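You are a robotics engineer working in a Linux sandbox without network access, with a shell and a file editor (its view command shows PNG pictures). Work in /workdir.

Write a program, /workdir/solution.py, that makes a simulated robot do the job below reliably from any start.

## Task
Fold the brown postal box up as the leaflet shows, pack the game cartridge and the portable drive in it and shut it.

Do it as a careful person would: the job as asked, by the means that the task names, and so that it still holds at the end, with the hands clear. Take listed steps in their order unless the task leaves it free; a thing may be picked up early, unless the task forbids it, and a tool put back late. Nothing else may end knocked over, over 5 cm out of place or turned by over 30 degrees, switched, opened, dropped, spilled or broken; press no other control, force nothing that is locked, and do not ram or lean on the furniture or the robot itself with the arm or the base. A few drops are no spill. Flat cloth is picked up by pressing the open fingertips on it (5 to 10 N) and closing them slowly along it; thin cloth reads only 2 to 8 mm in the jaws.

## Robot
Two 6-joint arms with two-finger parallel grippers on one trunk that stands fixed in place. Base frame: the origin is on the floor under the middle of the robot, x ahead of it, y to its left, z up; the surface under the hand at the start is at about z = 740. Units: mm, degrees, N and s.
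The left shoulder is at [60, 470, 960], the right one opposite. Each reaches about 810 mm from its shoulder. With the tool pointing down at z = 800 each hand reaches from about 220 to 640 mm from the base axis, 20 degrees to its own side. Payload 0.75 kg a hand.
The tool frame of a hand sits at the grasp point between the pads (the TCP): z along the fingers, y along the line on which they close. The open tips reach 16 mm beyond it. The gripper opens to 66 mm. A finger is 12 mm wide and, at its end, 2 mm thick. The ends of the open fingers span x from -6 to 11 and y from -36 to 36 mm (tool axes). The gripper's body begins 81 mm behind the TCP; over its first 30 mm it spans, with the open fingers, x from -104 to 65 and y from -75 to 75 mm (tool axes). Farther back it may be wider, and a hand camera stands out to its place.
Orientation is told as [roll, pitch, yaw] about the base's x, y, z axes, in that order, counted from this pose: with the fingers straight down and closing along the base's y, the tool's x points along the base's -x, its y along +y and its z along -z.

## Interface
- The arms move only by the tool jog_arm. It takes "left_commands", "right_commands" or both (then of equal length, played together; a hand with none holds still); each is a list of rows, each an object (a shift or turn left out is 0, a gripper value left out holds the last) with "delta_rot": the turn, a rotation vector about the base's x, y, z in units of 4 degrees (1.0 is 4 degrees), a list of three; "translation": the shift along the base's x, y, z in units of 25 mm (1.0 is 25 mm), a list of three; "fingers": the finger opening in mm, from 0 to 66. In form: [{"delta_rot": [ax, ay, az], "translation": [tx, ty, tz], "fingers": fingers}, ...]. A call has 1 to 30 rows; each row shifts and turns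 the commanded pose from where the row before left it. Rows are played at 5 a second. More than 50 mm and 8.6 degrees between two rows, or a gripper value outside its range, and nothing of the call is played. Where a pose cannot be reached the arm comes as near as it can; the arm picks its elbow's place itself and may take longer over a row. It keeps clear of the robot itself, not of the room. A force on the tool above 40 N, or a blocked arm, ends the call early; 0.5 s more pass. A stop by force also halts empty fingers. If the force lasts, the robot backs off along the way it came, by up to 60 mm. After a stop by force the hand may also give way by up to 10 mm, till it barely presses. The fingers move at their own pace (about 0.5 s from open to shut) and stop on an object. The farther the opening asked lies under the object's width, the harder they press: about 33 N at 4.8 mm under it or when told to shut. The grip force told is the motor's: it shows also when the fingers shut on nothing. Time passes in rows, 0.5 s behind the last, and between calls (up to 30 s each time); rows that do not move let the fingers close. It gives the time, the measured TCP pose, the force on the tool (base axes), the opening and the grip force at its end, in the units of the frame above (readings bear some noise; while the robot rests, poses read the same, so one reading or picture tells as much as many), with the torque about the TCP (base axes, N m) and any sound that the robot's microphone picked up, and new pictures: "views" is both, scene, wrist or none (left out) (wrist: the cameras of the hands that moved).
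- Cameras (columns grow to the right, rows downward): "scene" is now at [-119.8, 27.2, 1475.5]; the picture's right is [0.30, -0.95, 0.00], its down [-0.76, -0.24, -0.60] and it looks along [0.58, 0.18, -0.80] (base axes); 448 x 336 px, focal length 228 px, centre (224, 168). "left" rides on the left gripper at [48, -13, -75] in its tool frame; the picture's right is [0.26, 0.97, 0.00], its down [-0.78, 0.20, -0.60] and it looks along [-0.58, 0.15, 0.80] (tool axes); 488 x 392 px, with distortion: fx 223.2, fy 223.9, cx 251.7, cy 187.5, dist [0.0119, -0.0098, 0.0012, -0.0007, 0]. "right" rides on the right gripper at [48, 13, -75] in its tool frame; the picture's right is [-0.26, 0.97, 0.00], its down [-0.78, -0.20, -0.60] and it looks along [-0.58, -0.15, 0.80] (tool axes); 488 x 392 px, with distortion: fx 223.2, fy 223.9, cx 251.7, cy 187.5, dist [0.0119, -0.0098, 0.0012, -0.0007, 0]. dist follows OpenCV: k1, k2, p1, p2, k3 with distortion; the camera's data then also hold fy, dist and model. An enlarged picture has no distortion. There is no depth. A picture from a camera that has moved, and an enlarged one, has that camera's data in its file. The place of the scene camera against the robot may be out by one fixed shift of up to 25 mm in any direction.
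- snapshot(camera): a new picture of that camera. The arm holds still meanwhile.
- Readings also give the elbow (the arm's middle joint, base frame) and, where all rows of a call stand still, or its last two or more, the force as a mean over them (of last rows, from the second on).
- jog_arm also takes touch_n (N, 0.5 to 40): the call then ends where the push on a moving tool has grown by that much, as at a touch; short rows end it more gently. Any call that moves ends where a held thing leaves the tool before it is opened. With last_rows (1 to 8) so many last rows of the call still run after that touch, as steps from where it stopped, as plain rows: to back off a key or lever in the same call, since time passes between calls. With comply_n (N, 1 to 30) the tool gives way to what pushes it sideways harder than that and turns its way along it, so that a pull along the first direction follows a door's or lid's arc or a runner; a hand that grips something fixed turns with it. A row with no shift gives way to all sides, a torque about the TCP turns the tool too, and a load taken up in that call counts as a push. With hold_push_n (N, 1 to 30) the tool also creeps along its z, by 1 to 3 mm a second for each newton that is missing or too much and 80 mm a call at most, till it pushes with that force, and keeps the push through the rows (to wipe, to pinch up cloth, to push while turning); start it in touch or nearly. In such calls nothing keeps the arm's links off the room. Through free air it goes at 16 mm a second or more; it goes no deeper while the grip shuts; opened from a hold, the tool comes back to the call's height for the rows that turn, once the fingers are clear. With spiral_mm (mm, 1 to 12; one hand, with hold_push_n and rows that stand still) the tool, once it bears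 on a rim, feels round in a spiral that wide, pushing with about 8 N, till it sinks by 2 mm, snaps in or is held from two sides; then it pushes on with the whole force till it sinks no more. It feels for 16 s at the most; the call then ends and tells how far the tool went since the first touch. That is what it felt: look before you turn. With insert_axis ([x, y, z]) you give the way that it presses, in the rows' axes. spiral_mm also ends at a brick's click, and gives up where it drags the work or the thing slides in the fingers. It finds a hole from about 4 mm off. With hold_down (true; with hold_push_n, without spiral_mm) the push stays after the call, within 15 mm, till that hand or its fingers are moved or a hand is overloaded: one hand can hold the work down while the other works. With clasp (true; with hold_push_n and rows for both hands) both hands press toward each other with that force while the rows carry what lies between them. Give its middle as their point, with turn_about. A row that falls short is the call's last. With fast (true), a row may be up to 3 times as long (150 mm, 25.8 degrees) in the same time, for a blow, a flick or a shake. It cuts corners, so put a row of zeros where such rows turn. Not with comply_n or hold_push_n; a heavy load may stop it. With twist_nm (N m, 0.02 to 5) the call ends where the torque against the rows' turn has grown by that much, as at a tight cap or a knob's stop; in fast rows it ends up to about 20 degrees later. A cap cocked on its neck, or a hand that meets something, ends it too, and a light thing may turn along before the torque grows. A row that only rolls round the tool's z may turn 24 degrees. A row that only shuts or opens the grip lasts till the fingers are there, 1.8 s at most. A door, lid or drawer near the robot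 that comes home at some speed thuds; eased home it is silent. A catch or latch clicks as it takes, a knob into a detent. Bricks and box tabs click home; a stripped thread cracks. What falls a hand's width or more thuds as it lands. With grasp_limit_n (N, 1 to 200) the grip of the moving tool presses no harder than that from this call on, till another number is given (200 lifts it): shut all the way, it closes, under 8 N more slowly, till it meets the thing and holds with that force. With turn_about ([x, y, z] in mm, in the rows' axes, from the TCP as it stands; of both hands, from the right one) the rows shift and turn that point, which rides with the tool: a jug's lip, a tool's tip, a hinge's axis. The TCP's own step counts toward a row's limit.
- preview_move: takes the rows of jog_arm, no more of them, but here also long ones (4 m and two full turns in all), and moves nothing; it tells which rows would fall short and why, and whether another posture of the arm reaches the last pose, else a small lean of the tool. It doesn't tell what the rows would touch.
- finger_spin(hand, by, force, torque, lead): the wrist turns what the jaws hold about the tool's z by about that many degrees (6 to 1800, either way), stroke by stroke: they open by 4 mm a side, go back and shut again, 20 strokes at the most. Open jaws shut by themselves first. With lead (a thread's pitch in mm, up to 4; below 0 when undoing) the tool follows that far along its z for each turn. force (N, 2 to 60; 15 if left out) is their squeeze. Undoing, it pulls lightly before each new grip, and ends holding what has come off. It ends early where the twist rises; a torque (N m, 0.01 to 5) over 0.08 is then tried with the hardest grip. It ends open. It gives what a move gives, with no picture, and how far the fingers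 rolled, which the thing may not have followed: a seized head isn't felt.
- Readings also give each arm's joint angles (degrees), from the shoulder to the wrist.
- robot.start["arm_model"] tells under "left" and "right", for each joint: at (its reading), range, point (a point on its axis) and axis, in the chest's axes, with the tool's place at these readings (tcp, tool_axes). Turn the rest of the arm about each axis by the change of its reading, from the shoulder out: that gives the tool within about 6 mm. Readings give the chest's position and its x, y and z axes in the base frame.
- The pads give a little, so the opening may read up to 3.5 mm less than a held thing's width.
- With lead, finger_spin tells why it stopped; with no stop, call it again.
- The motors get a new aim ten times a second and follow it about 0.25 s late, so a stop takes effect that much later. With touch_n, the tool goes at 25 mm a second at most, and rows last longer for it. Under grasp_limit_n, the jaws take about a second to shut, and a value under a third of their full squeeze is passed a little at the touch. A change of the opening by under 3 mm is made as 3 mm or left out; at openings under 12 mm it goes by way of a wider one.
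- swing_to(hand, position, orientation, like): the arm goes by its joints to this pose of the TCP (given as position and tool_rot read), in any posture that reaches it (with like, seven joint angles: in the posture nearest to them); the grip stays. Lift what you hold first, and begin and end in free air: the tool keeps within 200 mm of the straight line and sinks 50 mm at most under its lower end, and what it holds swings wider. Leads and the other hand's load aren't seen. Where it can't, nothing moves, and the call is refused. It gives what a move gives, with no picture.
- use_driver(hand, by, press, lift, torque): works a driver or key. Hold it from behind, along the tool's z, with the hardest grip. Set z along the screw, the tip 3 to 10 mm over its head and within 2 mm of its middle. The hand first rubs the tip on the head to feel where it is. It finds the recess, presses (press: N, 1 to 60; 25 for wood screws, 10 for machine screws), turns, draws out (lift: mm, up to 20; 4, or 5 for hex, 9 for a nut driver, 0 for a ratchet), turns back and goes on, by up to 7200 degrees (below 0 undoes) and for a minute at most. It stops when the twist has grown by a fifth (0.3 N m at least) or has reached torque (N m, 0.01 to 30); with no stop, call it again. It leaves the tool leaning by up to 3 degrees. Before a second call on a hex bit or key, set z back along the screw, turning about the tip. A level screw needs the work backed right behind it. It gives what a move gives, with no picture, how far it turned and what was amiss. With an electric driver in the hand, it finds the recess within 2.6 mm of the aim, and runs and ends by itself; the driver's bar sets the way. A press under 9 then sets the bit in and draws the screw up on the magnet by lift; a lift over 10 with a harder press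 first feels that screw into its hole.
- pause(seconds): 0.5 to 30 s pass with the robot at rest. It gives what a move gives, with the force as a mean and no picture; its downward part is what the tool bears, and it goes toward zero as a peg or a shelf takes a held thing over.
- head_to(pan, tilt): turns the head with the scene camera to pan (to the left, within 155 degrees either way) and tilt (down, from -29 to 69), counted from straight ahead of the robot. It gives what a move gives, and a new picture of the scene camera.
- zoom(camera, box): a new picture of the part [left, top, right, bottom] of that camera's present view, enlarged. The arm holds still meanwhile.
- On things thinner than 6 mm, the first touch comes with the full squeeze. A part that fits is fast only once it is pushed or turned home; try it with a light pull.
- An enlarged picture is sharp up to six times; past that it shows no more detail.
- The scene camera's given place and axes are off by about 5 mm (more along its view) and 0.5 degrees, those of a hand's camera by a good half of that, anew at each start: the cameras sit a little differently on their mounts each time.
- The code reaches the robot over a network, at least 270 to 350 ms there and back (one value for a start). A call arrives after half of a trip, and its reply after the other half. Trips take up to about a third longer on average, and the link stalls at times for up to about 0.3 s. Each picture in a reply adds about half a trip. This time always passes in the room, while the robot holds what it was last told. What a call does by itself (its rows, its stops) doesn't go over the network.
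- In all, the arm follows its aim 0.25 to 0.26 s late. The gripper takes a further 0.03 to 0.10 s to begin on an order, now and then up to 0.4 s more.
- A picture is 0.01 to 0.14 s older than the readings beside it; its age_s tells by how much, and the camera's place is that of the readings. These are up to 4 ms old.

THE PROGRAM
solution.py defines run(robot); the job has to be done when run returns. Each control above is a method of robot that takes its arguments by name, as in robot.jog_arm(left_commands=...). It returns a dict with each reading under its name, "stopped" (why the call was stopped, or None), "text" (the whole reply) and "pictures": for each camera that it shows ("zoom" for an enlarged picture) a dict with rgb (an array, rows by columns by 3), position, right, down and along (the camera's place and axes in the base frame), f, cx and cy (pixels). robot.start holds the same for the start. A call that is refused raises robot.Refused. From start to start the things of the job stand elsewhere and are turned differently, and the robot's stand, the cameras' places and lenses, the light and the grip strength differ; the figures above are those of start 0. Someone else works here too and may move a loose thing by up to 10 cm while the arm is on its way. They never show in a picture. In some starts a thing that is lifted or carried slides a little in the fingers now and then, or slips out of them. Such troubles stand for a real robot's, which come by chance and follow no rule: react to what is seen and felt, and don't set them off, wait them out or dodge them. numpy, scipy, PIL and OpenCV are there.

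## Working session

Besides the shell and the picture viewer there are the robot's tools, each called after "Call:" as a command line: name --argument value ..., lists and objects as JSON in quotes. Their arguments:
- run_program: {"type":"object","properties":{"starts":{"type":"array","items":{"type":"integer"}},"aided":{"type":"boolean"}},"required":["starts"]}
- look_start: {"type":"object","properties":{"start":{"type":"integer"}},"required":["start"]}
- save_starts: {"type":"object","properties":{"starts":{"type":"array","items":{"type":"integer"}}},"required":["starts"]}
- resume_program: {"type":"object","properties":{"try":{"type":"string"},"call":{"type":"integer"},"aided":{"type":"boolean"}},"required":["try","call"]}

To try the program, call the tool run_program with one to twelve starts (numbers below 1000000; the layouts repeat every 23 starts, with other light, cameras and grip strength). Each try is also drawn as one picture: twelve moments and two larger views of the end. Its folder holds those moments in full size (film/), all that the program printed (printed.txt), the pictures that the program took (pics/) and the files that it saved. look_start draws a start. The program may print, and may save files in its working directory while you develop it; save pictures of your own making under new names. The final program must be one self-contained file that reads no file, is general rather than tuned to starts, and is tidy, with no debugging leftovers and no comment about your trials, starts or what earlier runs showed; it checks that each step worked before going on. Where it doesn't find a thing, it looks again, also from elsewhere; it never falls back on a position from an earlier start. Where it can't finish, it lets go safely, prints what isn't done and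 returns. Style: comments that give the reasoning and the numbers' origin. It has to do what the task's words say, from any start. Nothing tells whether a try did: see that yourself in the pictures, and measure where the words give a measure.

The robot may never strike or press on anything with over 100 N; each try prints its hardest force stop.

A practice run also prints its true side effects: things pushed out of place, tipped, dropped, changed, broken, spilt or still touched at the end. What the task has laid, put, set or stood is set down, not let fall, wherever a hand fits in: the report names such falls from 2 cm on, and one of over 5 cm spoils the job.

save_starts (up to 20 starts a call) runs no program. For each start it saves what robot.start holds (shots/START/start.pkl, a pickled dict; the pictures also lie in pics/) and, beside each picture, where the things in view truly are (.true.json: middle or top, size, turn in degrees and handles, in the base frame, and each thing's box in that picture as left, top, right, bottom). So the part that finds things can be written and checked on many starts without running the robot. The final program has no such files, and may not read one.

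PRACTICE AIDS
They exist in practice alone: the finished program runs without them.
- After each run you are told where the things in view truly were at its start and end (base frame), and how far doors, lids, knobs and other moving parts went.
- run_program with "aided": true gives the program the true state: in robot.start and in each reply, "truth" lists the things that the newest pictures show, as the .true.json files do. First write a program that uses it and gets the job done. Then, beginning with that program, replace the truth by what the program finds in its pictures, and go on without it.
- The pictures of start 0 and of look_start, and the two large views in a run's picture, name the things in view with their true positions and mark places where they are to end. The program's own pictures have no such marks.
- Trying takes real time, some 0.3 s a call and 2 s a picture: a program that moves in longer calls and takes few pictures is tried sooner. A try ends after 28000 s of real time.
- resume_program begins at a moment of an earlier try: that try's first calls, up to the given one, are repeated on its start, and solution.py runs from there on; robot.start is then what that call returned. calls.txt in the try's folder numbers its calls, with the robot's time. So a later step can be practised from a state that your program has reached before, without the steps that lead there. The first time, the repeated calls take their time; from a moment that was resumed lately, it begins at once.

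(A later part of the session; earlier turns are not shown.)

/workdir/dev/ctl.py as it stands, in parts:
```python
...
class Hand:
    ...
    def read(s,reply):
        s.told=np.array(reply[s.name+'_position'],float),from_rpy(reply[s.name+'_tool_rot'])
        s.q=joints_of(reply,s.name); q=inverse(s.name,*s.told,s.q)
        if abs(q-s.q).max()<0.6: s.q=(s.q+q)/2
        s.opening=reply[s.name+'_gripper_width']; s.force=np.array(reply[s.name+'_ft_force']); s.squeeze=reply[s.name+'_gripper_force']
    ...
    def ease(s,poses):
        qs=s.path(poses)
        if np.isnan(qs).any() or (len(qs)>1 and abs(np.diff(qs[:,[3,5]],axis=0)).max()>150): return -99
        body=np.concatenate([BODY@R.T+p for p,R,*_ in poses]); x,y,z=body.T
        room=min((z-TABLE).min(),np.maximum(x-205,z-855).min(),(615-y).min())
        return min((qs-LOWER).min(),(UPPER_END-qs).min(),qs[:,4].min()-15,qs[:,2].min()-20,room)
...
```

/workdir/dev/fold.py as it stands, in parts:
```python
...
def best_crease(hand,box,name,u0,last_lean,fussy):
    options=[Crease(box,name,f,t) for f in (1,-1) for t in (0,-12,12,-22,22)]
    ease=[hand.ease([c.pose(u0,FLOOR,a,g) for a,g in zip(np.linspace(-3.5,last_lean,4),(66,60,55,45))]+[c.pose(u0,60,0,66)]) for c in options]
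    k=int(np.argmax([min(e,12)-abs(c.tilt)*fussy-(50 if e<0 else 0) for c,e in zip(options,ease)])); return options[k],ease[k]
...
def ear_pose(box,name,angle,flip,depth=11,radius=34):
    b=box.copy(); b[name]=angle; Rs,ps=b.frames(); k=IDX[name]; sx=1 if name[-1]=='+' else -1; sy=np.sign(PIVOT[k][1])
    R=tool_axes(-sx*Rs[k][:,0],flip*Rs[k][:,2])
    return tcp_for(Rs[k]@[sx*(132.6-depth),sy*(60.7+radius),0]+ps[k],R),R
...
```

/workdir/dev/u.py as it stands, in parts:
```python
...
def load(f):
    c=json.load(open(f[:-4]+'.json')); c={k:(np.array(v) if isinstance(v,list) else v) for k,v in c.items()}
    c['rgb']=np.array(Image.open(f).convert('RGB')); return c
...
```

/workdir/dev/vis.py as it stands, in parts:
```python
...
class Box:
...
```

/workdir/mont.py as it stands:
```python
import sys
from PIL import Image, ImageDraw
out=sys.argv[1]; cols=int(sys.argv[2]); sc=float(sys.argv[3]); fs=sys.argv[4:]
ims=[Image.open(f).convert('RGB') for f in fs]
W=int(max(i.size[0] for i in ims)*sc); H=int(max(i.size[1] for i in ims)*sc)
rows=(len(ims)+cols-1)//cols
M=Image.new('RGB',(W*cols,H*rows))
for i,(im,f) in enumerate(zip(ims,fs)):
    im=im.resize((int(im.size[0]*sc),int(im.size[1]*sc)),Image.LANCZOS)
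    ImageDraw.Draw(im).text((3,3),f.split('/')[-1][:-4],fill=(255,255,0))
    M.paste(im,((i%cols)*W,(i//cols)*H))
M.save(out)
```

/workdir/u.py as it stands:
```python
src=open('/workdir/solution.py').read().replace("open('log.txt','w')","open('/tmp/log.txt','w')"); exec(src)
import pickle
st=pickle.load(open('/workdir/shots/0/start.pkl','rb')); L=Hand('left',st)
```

```bash
cd /workdir; for s in 2 8 16; do echo == $s; grep -E " press | lean | shut |folded|over flip" runs/049_start$s/log.txt | cut -c1-130 | sed 's/    / /'; done | head -130
```

```text
== 2
[25] side- over flip 1 tilt 0 ease 17.35
[28] press A -20.0,2.5 B 46.1,2.8 ln 0.3 F -2,12 g 66.1 0.1 
[30] lean 46 45.0 A -19.6,3.1 B 9.8,29.7 ln 42.1 F 11,23 g 39.7 0.0 
[33] see folded 169 0.90 [464.9 333.3] 28.5 | T (466,334,742,29,t0) side-=51.2 
[33] side- over flip 1 tilt 0 ease 16.96
[36] press A -19.3,2.3 B 46.8,2.5 ln 0.2 F 1,12 g 66.1 0.1 
[38] lean 58 35.1 A -19.1,2.9 B 4.0,23.6 ln 41.8 F 11,22 g 31.0 0.1 
[39] shut A -19.0,3.1 B -3.7,17.3 ln 42.8 F 10,22 g 20.9 0.0 
[40] shut A -18.4,3.1 B -11.1,9.8 ln 42.9 F 13,25 g 9.9 8.5 
[43] see folded 129 0.85 [469.2 336. ] 28.4 | T (470,337,741,28,t0) side-=81.6 
[101] side+ over flip -1 tilt 0 ease 9.61
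[104] press A -17.8,2.9 B 48.3,2.8 ln -0.0 F -3,15 g 66.1 0.0 
[106] lean 39 47.3 A -18.9,3.6 B 14.0,34.6 ln 43.2 F 7,17 g 45.2 3.3 
[109] see folded 228 0.91 [346.8 431.2] -74.7 | T (347,432,741,-75,t0) side+=43.4 side-=80.5 
[109] side+ over flip -1 tilt 0 ease 9.62
[112] press A -20.2,2.7 B 45.9,3.0 ln 0.3 F -3,14 g 66.1 0.0 
[114] lean 58 36.1 A -20.7,3.0 B 2.0,24.1 ln 42.8 F 7,16 g 31.0 0.2 
[115] shut A -21.1,3.1 B -4.8,18.4 ln 43.1 F 7,18 g 22.3 0.1 
[116] shut A -21.1,3.4 B -12.2,11.7 ln 43.3 F 8,21 g 12.2 5.2 
[119] see folded 148 1.00 [345.9 434.7] -75.1 | T (347,435,741,-75,t0) side+=82.0 side-=80.4 
[203] top over flip -1 tilt 0 ease 18.74
[206] press A -14.3,2.1 B 51.8,2.6 ln 0.4 F -0,14 g 66.1 0.0 
[208] lean 29 51.8 A -14.0,2.7 B 21.3,34.2 ln 41.7 F 9,20 g 47.3 0.1 
[211] see folded 200 0.60 [428.4 324.4] -47.0 | T (429,325,742,-47,t0) inner=37.1 front ear+=80.1 front ear-=83.0 side+=80.5 side-
[211] top over flip -1 tilt 0 ease 18.67
[216] press A -20.6,1.6 B 45.4,1.9 ln 0.3 F -1,14 g 66.1 0.1 
[218] lean 54 41.0 A -20.2,2.2 B 7.8,27.0 ln 41.5 F 10,24 g 37.4 0.0 
[219] shut A -20.1,2.2 B 0.1,20.5 ln 42.2 F 10,22 g 27.3 0.1 
[220] shut A -19.4,2.1 B -11.9,9.0 ln 42.4 F 14,28 g 10.1 11.1 
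[223] see folded 241 0.75 [432.7 327.3] -47.2 | T (430,326,742,-47,t0) inner=87.3 front ear+=80.1 front ear-=82.9 side+=80.5 side-
[223] top over flip -1 tilt 0 ease 18.82
[226] press A -43.0,2.0 B 23.1,2.6 ln 0.5 F 0,13 g 66.1 0.1 
[228] lean 77 36.3 A -42.3,2.5 B -21.2,21.4 ln 41.9 F 10,19 g 28.4 0.0 
[229] shut A -43.2,2.5 B -28.8,15.5 ln 42.1 F 11,22 g 19.4 0.0 
[230] shut A -43.4,2.3 B -43.4,2.3 ln 41.9 F 6,19 g 0.0 0.1 
[233] see folded 172 0.62 [429.8 328.6] -47.1 | T (430,328,742,-47,t0) inner=88.1 front ear+=81.2 top=4.6 front ear-=82.9 side+=80
[233] top over flip -1 tilt 0 ease 18.57
[236] press A -42.3,1.7 B 23.8,2.2 ln 0.4 F -1,12 g 66.1 0.1 
[238] lean 80 33.1 A -41.7,2.4 B -21.6,20.4 ln 41.7 F 9,21 g 27.0 0.0 
[239] shut A -42.3,2.5 B -27.5,16.0 ln 42.3 F 11,23 g 20.0 0.1 
[240] shut A -42.9,2.6 B -41.4,3.9 ln 42.0 F 9,24 g 2.0 0.2 
[243] see folded 271 0.77 [431.5 329.3] -47.5 | T (431,329,742,-48,t0) inner=92.4 top=12.3 front ear+=81.4 front ear-=82.9 side+=8
[256] front over flip -1 tilt 0 ease 18.75
[259] press A -12.6,2.8 B 53.5,2.9 ln 0.1 F -0,13 g 66.1 0.7 
[261] lean 32 52.4 A -12.6,3.2 B 25.5,37.5 ln 41.9 F 11,23 g 51.3 2.6 
[264] see folded 149 0.59 [442.2 347.3] -47.2 | T (442,347,741,-47,t0) inner=89.1 top=12.0 front=41.7 front ear+=81.4 front ear-=8
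[264] front over flip -1 tilt 0 ease 18.77
[267] press A -19.9,2.6 B 46.2,3.0 ln 0.3 F -0,14 g 66.1 0.4 
[269] lean 48 46.6 A -19.9,3.3 B 11.8,31.8 ln 42.0 F 11,21 g 42.6 0.2 
[272] see folded 145 0.59 [441.9 347. ] -47.1 | T (442,347,742,-47,t0) inner=75.9 top=12.4 front=55.1 front ear+=81.4 front ear-=8
== 8
[25] side- over flip 1 tilt 12 ease 19.39
[30] press A -19.1,3.2 B 46.9,3.6 ln 0.3 F 3,13 g 66.0 0.0 
[32] lean 47 43.4 A -28.3,4.5 B -0.0,30.7 ln 42.8 F 5,20 g 38.5 0.1 
[35] see folded 208 0.91 [360.8 315. ] -61.5 | T (361,314,741,-61,t0) side-=57.0 
[35] side- over flip 1 tilt 12 ease 19.39
[38] press A -18.7,3.2 B 47.3,3.5 ln 0.2 F -1,13 g 66.0 0.5 
[40] lean 58 34.4 A -19.1,4.3 B 3.2,25.6 ln 43.7 F 14,24 g 30.8 0.1 
[41] shut A -19.1,4.4 B -3.0,20.0 ln 44.0 F 14,25 g 22.4 0.0 
[42] shut A -18.9,4.7 B -11.4,11.9 ln 44.0 F 9,24 g 10.4 8.0 
[45] see folded 195 0.89 [361.6 314. ] -61.9 | T (361,313,742,-62,t0) side-=81.4 
[72] side+ over flip -1 tilt -12 ease 19.39
[75] press A -19.0,3.7 B 47.0,3.8 ln 0.1 F -2,16 g 66.0 0.1 
[77] lean 49 42.1 A -21.0,4.7 B 7.7,32.2 ln 43.6 F 5,19 g 39.8 5.4 
[80] see folded 258 0.95 [347.8 355.8] -66.9 | T (348,357,742,-67,t0) side+=51.5 side-=80.7 
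[80] side+ over flip -1 tilt -12 ease 19.39
[83] press A -20.4,3.2 B 45.6,3.2 ln -0.0 F -3,13 g 66.0 0.0 
[85] lean 58 35.8 A -21.5,3.9 B 0.6,24.9 ln 43.5 F 7,14 g 30.6 0.1 
[86] shut A -21.5,3.6 B -4.7,19.8 ln 43.7 F 7,16 g 23.3 0.0 
[87] shut A -21.3,4.2 B -12.9,12.2 ln 43.8 F 7,18 g 11.6 5.8 
[90] see folded 173 1.00 [346.6 359.4] -66.1 | T (347,360,742,-66,t0) side+=81.7 side-=80.6 
[165] top over flip -1 tilt 0 ease 22.30
[168] press A -13.9,2.2 B 52.1,2.4 ln 0.2 F -2,15 g 66.0 1.5 
[170] lean 26 53.0 A -11.8,5.7 B 20.6,35.1 ln 42.3 F 10,21 g 43.8 9.5 
[173] see folded 175 0.65 [421.2 323. ] -41.7 | T (423,325,742,-42,t0) inner=33.3 top=5.3 front ear+=83.4 front ear-=82.3 side+=80
[173] top over flip -1 tilt 0 ease 22.04
[178] press A -21.3,2.0 B 44.7,2.3 ln 0.3 F -2,15 g 66.0 0.7 
[180] lean 56 40.0 A -21.8,2.3 B 5.1,26.4 ln 41.7 F 9,20 g 36.2 0.1 
[181] shut A -22.8,2.4 B -2.6,20.6 ln 42.0 F 8,21 g 27.2 0.0 
[182] shut A -22.6,2.3 B -14.4,9.8 ln 42.2 F 11,27 g 11.2 9.1 
[185] see folded 226 0.73 [423.8 326.6] -42.0 | T (423,326,742,-42,t0) inner=85.1 top=5.9 front ear+=83.4 front ear-=82.3 side+=80
[185] top over flip -1 tilt 0 ease 21.67
[188] press A -42.5,2.2 B 23.3,2.6 ln 0.3 F -1,14 g 65.8 0.8 
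[190] lean 79 34.4 A -43.5,2.5 B -22.0,21.7 ln 41.6 F 9,19 g 28.9 0.0 
[191] shut A -44.1,2.6 B -29.5,15.8 ln 42.2 F 7,22 g 19.7 0.1 
[192] shut A -44.4,2.5 B -42.8,4.0 ln 41.9 F 10,23 g 2.2 0.0 
[195] see folded 259 0.71 [426.2 327.6] -43.0 | T (425,327,742,-43,t0) inner=92.4 top=12.2 front ear+=83.3 front ear-=82.2 side+=8
[208] front over flip -1 tilt 0 ease 21.08
[211] press A -12.5,2.8 B 53.5,3.1 ln 0.3 F 0,14 g 66.0 0.0 
[213] lean 33 51.7 A -12.8,3.3 B 23.7,36.2 ln 41.9 F 9,21 g 49.2 1.8 
[216] see folded 146 0.63 [440.5 341.5] -45.2 | T (441,341,741,-45,t0) inner=89.7 top=11.7 front=44.6 front ear+=83.7 front ear-=8
[216] front over flip -1 tilt 0 ease 20.99
[219] press A -20.1,2.4 B 45.9,2.7 ln 0.3 F -2,13 g 66.0 0.1 
[221] lean 48 46.6 A -19.5,2.8 B 12.5,31.5 ln 41.7 F 12,21 g 43.0 0.0 
[224] see folded 148 0.62 [441.3 342.8] -45.1 | T (442,342,742,-45,t0) inner=75.9 top=12.3 front=53.7 front ear+=83.7 front ear-=8
== 16
[25] side- over flip 1 tilt 12 ease 19.39
[30] press A -20.5,3.7 B 45.4,3.7 ln -0.0 F 2,14 g 65.9 0.1 
[32] lean 48 43.6 A -20.6,4.5 B 6.5,29.9 ln 43.1 F 12,22 g 37.2 0.0 
[35] see folded 196 0.98 [316.5 243.9] -83.7 | T (317,243,741,-84,t0) side-=54.4 
[35] side- over flip 1 tilt 12 ease 19.39
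[38] press A -19.0,3.7 B 46.9,4.1 ln 0.3 F 1,16 g 65.9 0.0 
[40] lean 58 34.7 A -18.9,4.5 B 3.3,25.3 ln 43.2 F 13,22 g 30.4 0.1 
[41] shut A -18.8,4.4 B -1.5,20.9 ln 43.8 F 14,26 g 23.9 0.1 
[42] shut A -19.0,4.6 B -11.3,12.1 ln 43.9 F 14,26 g 10.7 7.8 
[45] see folded 148 0.94 [317.7 242.2] -83.9 | T (318,242,741,-84,t0) side-=83.3 
[92] side+ over flip -1 tilt 0 ease 11.97
[95] press A -20.0,3.5 B 45.9,3.6 ln 0.1 F -0,17 g 65.9 0.1 
[97] lean 49 42.7 A -20.2,5.2 B 7.1,31.3 ln 43.6 F 6,16 g 37.8 0.0 
[98] shut A -20.2,5.1 B 1.4,25.8 ln 43.6 F 6,21 g 30.0 0.0 
[99] shut A -19.4,5.1 B -13.5,10.8 ln 43.5 F 5,21 g 8.2 0.0 
[102] see folded 143 1.00 [353.9 417. ] -75.2 | T (354,418,741,-75,t0) side+=78.7 side-=82.2 
[188] top over flip -1 tilt 0 ease 20.04
[191] press A -14.2,2.1 B 51.7,2.4 ln 0.2 F -3,12 g 65.9 0.1 
[193] lean 28 52.5 A -15.1,4.1 B 20.8,36.1 ln 41.7 F 9,21 g 48.1 0.0 
[196] see folded 179 0.69 [438.9 350.4] -46.0 | T (440,352,742,-46,t0) inner=35.3 front ear+=82.7 front ear-=76.2 side+=77.0 side-
[196] top over flip -1 tilt 0 ease 19.86
[201] press A -17.6,1.4 B 48.3,1.6 ln 0.1 F -1,8 g 65.9 0.2 
[203] lean 48 42.8 A -17.1,3.1 B 12.3,29.0 ln 41.4 F 9,21 g 39.3 0.0 
[206] see folded 189 0.63 [437.8 350.9] -46.7 | T (439,352,742,-47,t0) inner=47.0 front ear+=82.7 front ear-=76.2 side+=77.0 side-
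[206] top over flip -1 tilt 0 ease 19.60
[209] press A -25.5,1.2 B 40.3,1.3 ln 0.1 F -2,11 g 65.9 0.1 
[211] lean 58 40.5 A -24.1,2.7 B 2.8,26.7 ln 41.6 F 9,21 g 36.1 0.1 
[212] shut A -24.7,2.8 B -4.4,21.1 ln 42.0 F 11,21 g 27.3 0.0 
[213] shut A -24.8,3.1 B -16.9,10.3 ln 42.2 F 12,26 g 10.7 10.7 
[216] see folded 177 0.34 [439.4 352.6] -47.0 | T (439,352,742,-47,t0) inner=89.3 front ear+=82.7 front ear-=79.0 side+=77.0 side-
[229] front over flip 1 tilt 0 ease 12.40
[237] press A -11.2,1.0 B 54.7,1.6 ln 0.5 F -2,10 g 65.9 0.1 
[242] front over flip 1 tilt 0 ease 16.27
```

```bash
cd /workdir; ls runs/049_start2 | grep png | tail -12; python3 mont.py pics/a.png 3 1 runs/049_start2/v264_*.png runs/049_start2/v272_*.png runs/049_start2/v274_*.png $(ls runs/049_start2/pics/*left.png | tail -6)
```

```text
v203_prised.png
v211_folded.png
v213_again.png
v223_folded.png
v233_folded.png
v243_folded.png
v245_above.png
v256_prised.png
v264_folded.png
v272_folded.png
v274_roll.png
v283_rolled.png
```

View /workdir/pics/a.png

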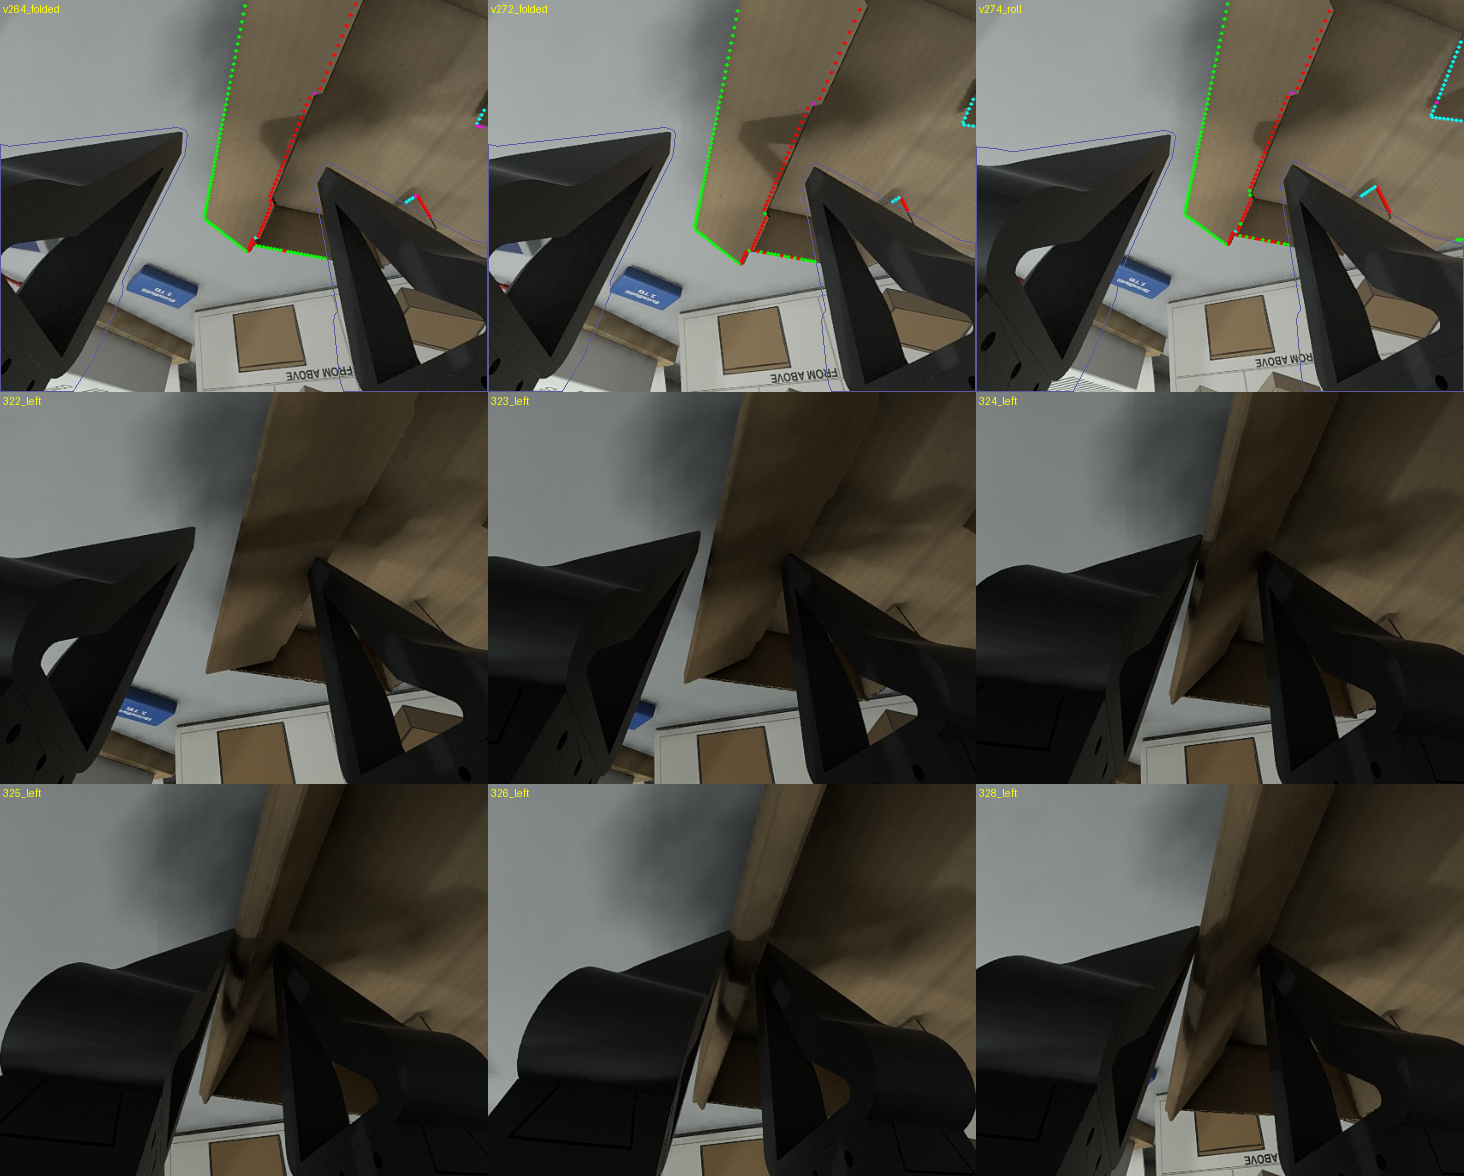

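```bash
cd /workdir; cat > t.py <<'E'
exec(open('u.py').read())
import json
def ear_e(b,name): return max(L.ease([ear_pose(b,name,a,f) for a in np.linspace(0,150,6)]) for f in (1,-1))
for x,y,yaw in [(405,305,-43),(405,305,-50),(415,305,-43),(420,310,-38),(410,290,-43),(395,305,-35),(420,320,-43),(400,320,-30),(390,290,-45)]:
    b=Box(x,y,yaw); b['side-']=b['side+']=88
    print((x,y,yaw),[round(ear_e(b,n)) for n in ('front ear-','back ear-','back ear+','front ear+')],[(n,c.tilt,round(e)) for n in ('top','front','wing-','wing+','flap') for c,e in [best_crease(L,b,n,-18,45,0.6)]])
for s in range(23):
    T=json.load(open(sorted(__import__('glob').glob(f'shots/{s}/pics/*scene*.true.json'))[0]))
    T=T.get('things',T) if isinstance(T,dict) else T
    print(s,[(t['name'][:4],t.get('centre',t.get('middle'))[:2],t.get('yaw'),round(np.hypot(t['centre'][0]-60,t['centre'][1]-470))) for t in T if t['name'] in('game cartridge','portable drive')])
print([t for t in T if t['name'] in('game cartridge','portable drive')])
E
python3 t.py
```

```text
(405, 305, -43) [15, 20, 28, 35] [('top', 0, 12), ('front', 0, 21), ('wing-', 0, 7), ('wing+', 0, 12), ('flap', 0, 21)]
(405, 305, -50) [15, 21, 27, 35] [('top', -12, 11), ('front', 0, 19), ('wing-', 0, 12), ('wing+', 0, 9), ('flap', 0, 17)]
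(415, 305, -43) [16, 21, 26, 34] [('top', 0, 22), ('front', 0, 22), ('wing-', 0, 7), ('wing+', 0, 10), ('flap', 0, 19)]
(420, 310, -38) [16, 21, 27, 33] [('top', 0, 24), ('front', 0, 23), ('wing-', -12, 10), ('wing+', 0, 11), ('flap', 0, 9)]
(410, 290, -43) [16, 21, 26, 33] [('top', 0, 17), ('front', 0, 23), ('wing-', 0, 13), ('wing+', 0, 10), ('flap', 0, 20)]
(395, 305, -35) [16, 19, 31, 34] [('top', 0, 19), ('front', 0, 22), ('wing-', 0, 5), ('wing+', 0, 9), ('flap', 0, 6)]
(420, 320, -43) [16, 22, 26, 35] [('top', 0, 21), ('front', 0, 21), ('wing-', -12, 5), ('wing+', 0, 9), ('flap', 0, 13)]
(400, 320, -30) [16, 18, 32, 34] [('top', 0, 23), ('front', 0, 23), ('wing-', -12, 6), ('wing+', 0, 7), ('flap', 22, -1)]
(390, 290, -45) [15, 20, 29, 36] [('top', -12, 6), ('front', 0, 21), ('wing-', 0, 16), ('wing+', 0, 14), ('flap', 0, 20)]
0 [('game', [351.0, 13.0], 175.0, 542), ('port', [458.0, 53.0], 136.0, 576)]
1 [('game', [539.0, 64.0], 69.0, 628), ('port', [443.0, 56.0], -99.0, 564)]
2 [('game', [341.0, 6.0], -138.0, 542), ('port', [514.0, 60.0], -163.0, 612)]
3 [('game', [259.0, 74.0], 177.0, 443), ('port', [527.0, 50.0], -81.0, 628)]
4 [('game', [367.0, 1.0], -152.0, 561), ('port', [508.0, 20.0], 12.0, 635)]
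5 [('game', [419.0, -35.0], 15.0, 620), ('port', [436.0, 91.0], 24.0, 534)]
6 [('game', [324.0, -25.0], 44.0, 561), ('port', [462.0, 58.0], -158.0, 576)]
7 [('game', [339.0, -12.0], 168.0, 557), ('port', [506.0, 93.0], -80.0, 584)]
8 [('game', [253.0, 44.0], -129.0, 468), ('port', [388.0, 60.0], -163.0, 525)]
9 [('game', [306.0, 44.0], -159.0, 492), ('port', [467.0, 59.0], -46.0, 578)]
10 [('game', [313.0, 51.0], -139.0, 489), ('port', [517.0, 55.0], -139.0, 617)]
11 [('game', [282.0, 25.0], -53.0, 497), ('port', [486.0, 33.0], 46.0, 610)]
12 [('game', [430.0, 151.0], -78.0, 489), ('port', [462.0, 18.0], -158.0, 605)]
13 [('game', [312.0, 24.0], 101.0, 512), ('port', [453.0, 4.0], -144.0, 610)]
14 [('game', [302.0, 2.0], -68.0, 527), ('port', [439.0, 8.0], -21.0, 598)]
15 [('game', [360.0, 19.0], -142.0, 542), ('port', [549.0, 74.0], 50.0, 629)]
16 [('game', [335.0, 34.0], -109.0, 515), ('port', [608.0, 94.0], 127.0, 665)]
17 [('game', [328.0, -26.0], -15.0, 564), ('port', [541.0, 34.0], -21.0, 649)]
18 [('game', [283.0, 152.0], 83.0, 388), ('port', [442.0, -8.0], -50.0, 612)]
19 [('game', [275.0, 36.0], -45.0, 484), ('port', [410.0, 66.0], -61.0, 535)]
20 [('game', [425.0, 71.0], 82.0, 541), ('port', [379.0, -37.0], 175.0, 599)]
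21 [('game', [392.0, 24.0], 74.0, 556), ('port', [517.0, 81.0], 142.0, 600)]
22 [('game', [317.0, 19.0], -128.0, 519), ('port', [590.0, 85.0], 107.0, 655)]
[{'name': 'game cartridge', 'centre': [317.0, 19.0, 748.0], 'size': [86.0, 54.0, 16.0], 'yaw': -128.0, 'tilt': 0, 'foot_top_z': [740.0, 756.0], 'box': [286, 202, 308, 225]}, {'name': 'portable drive', 'centre': [590.0, 85.0, 748.0], 'size': [80.0, 50.0, 16.0], 'yaw': 107.0, 'tilt': 0, 'foot_top_z': [740.0, 756.0], 'box': [297, 159, 315, 171]}]
```

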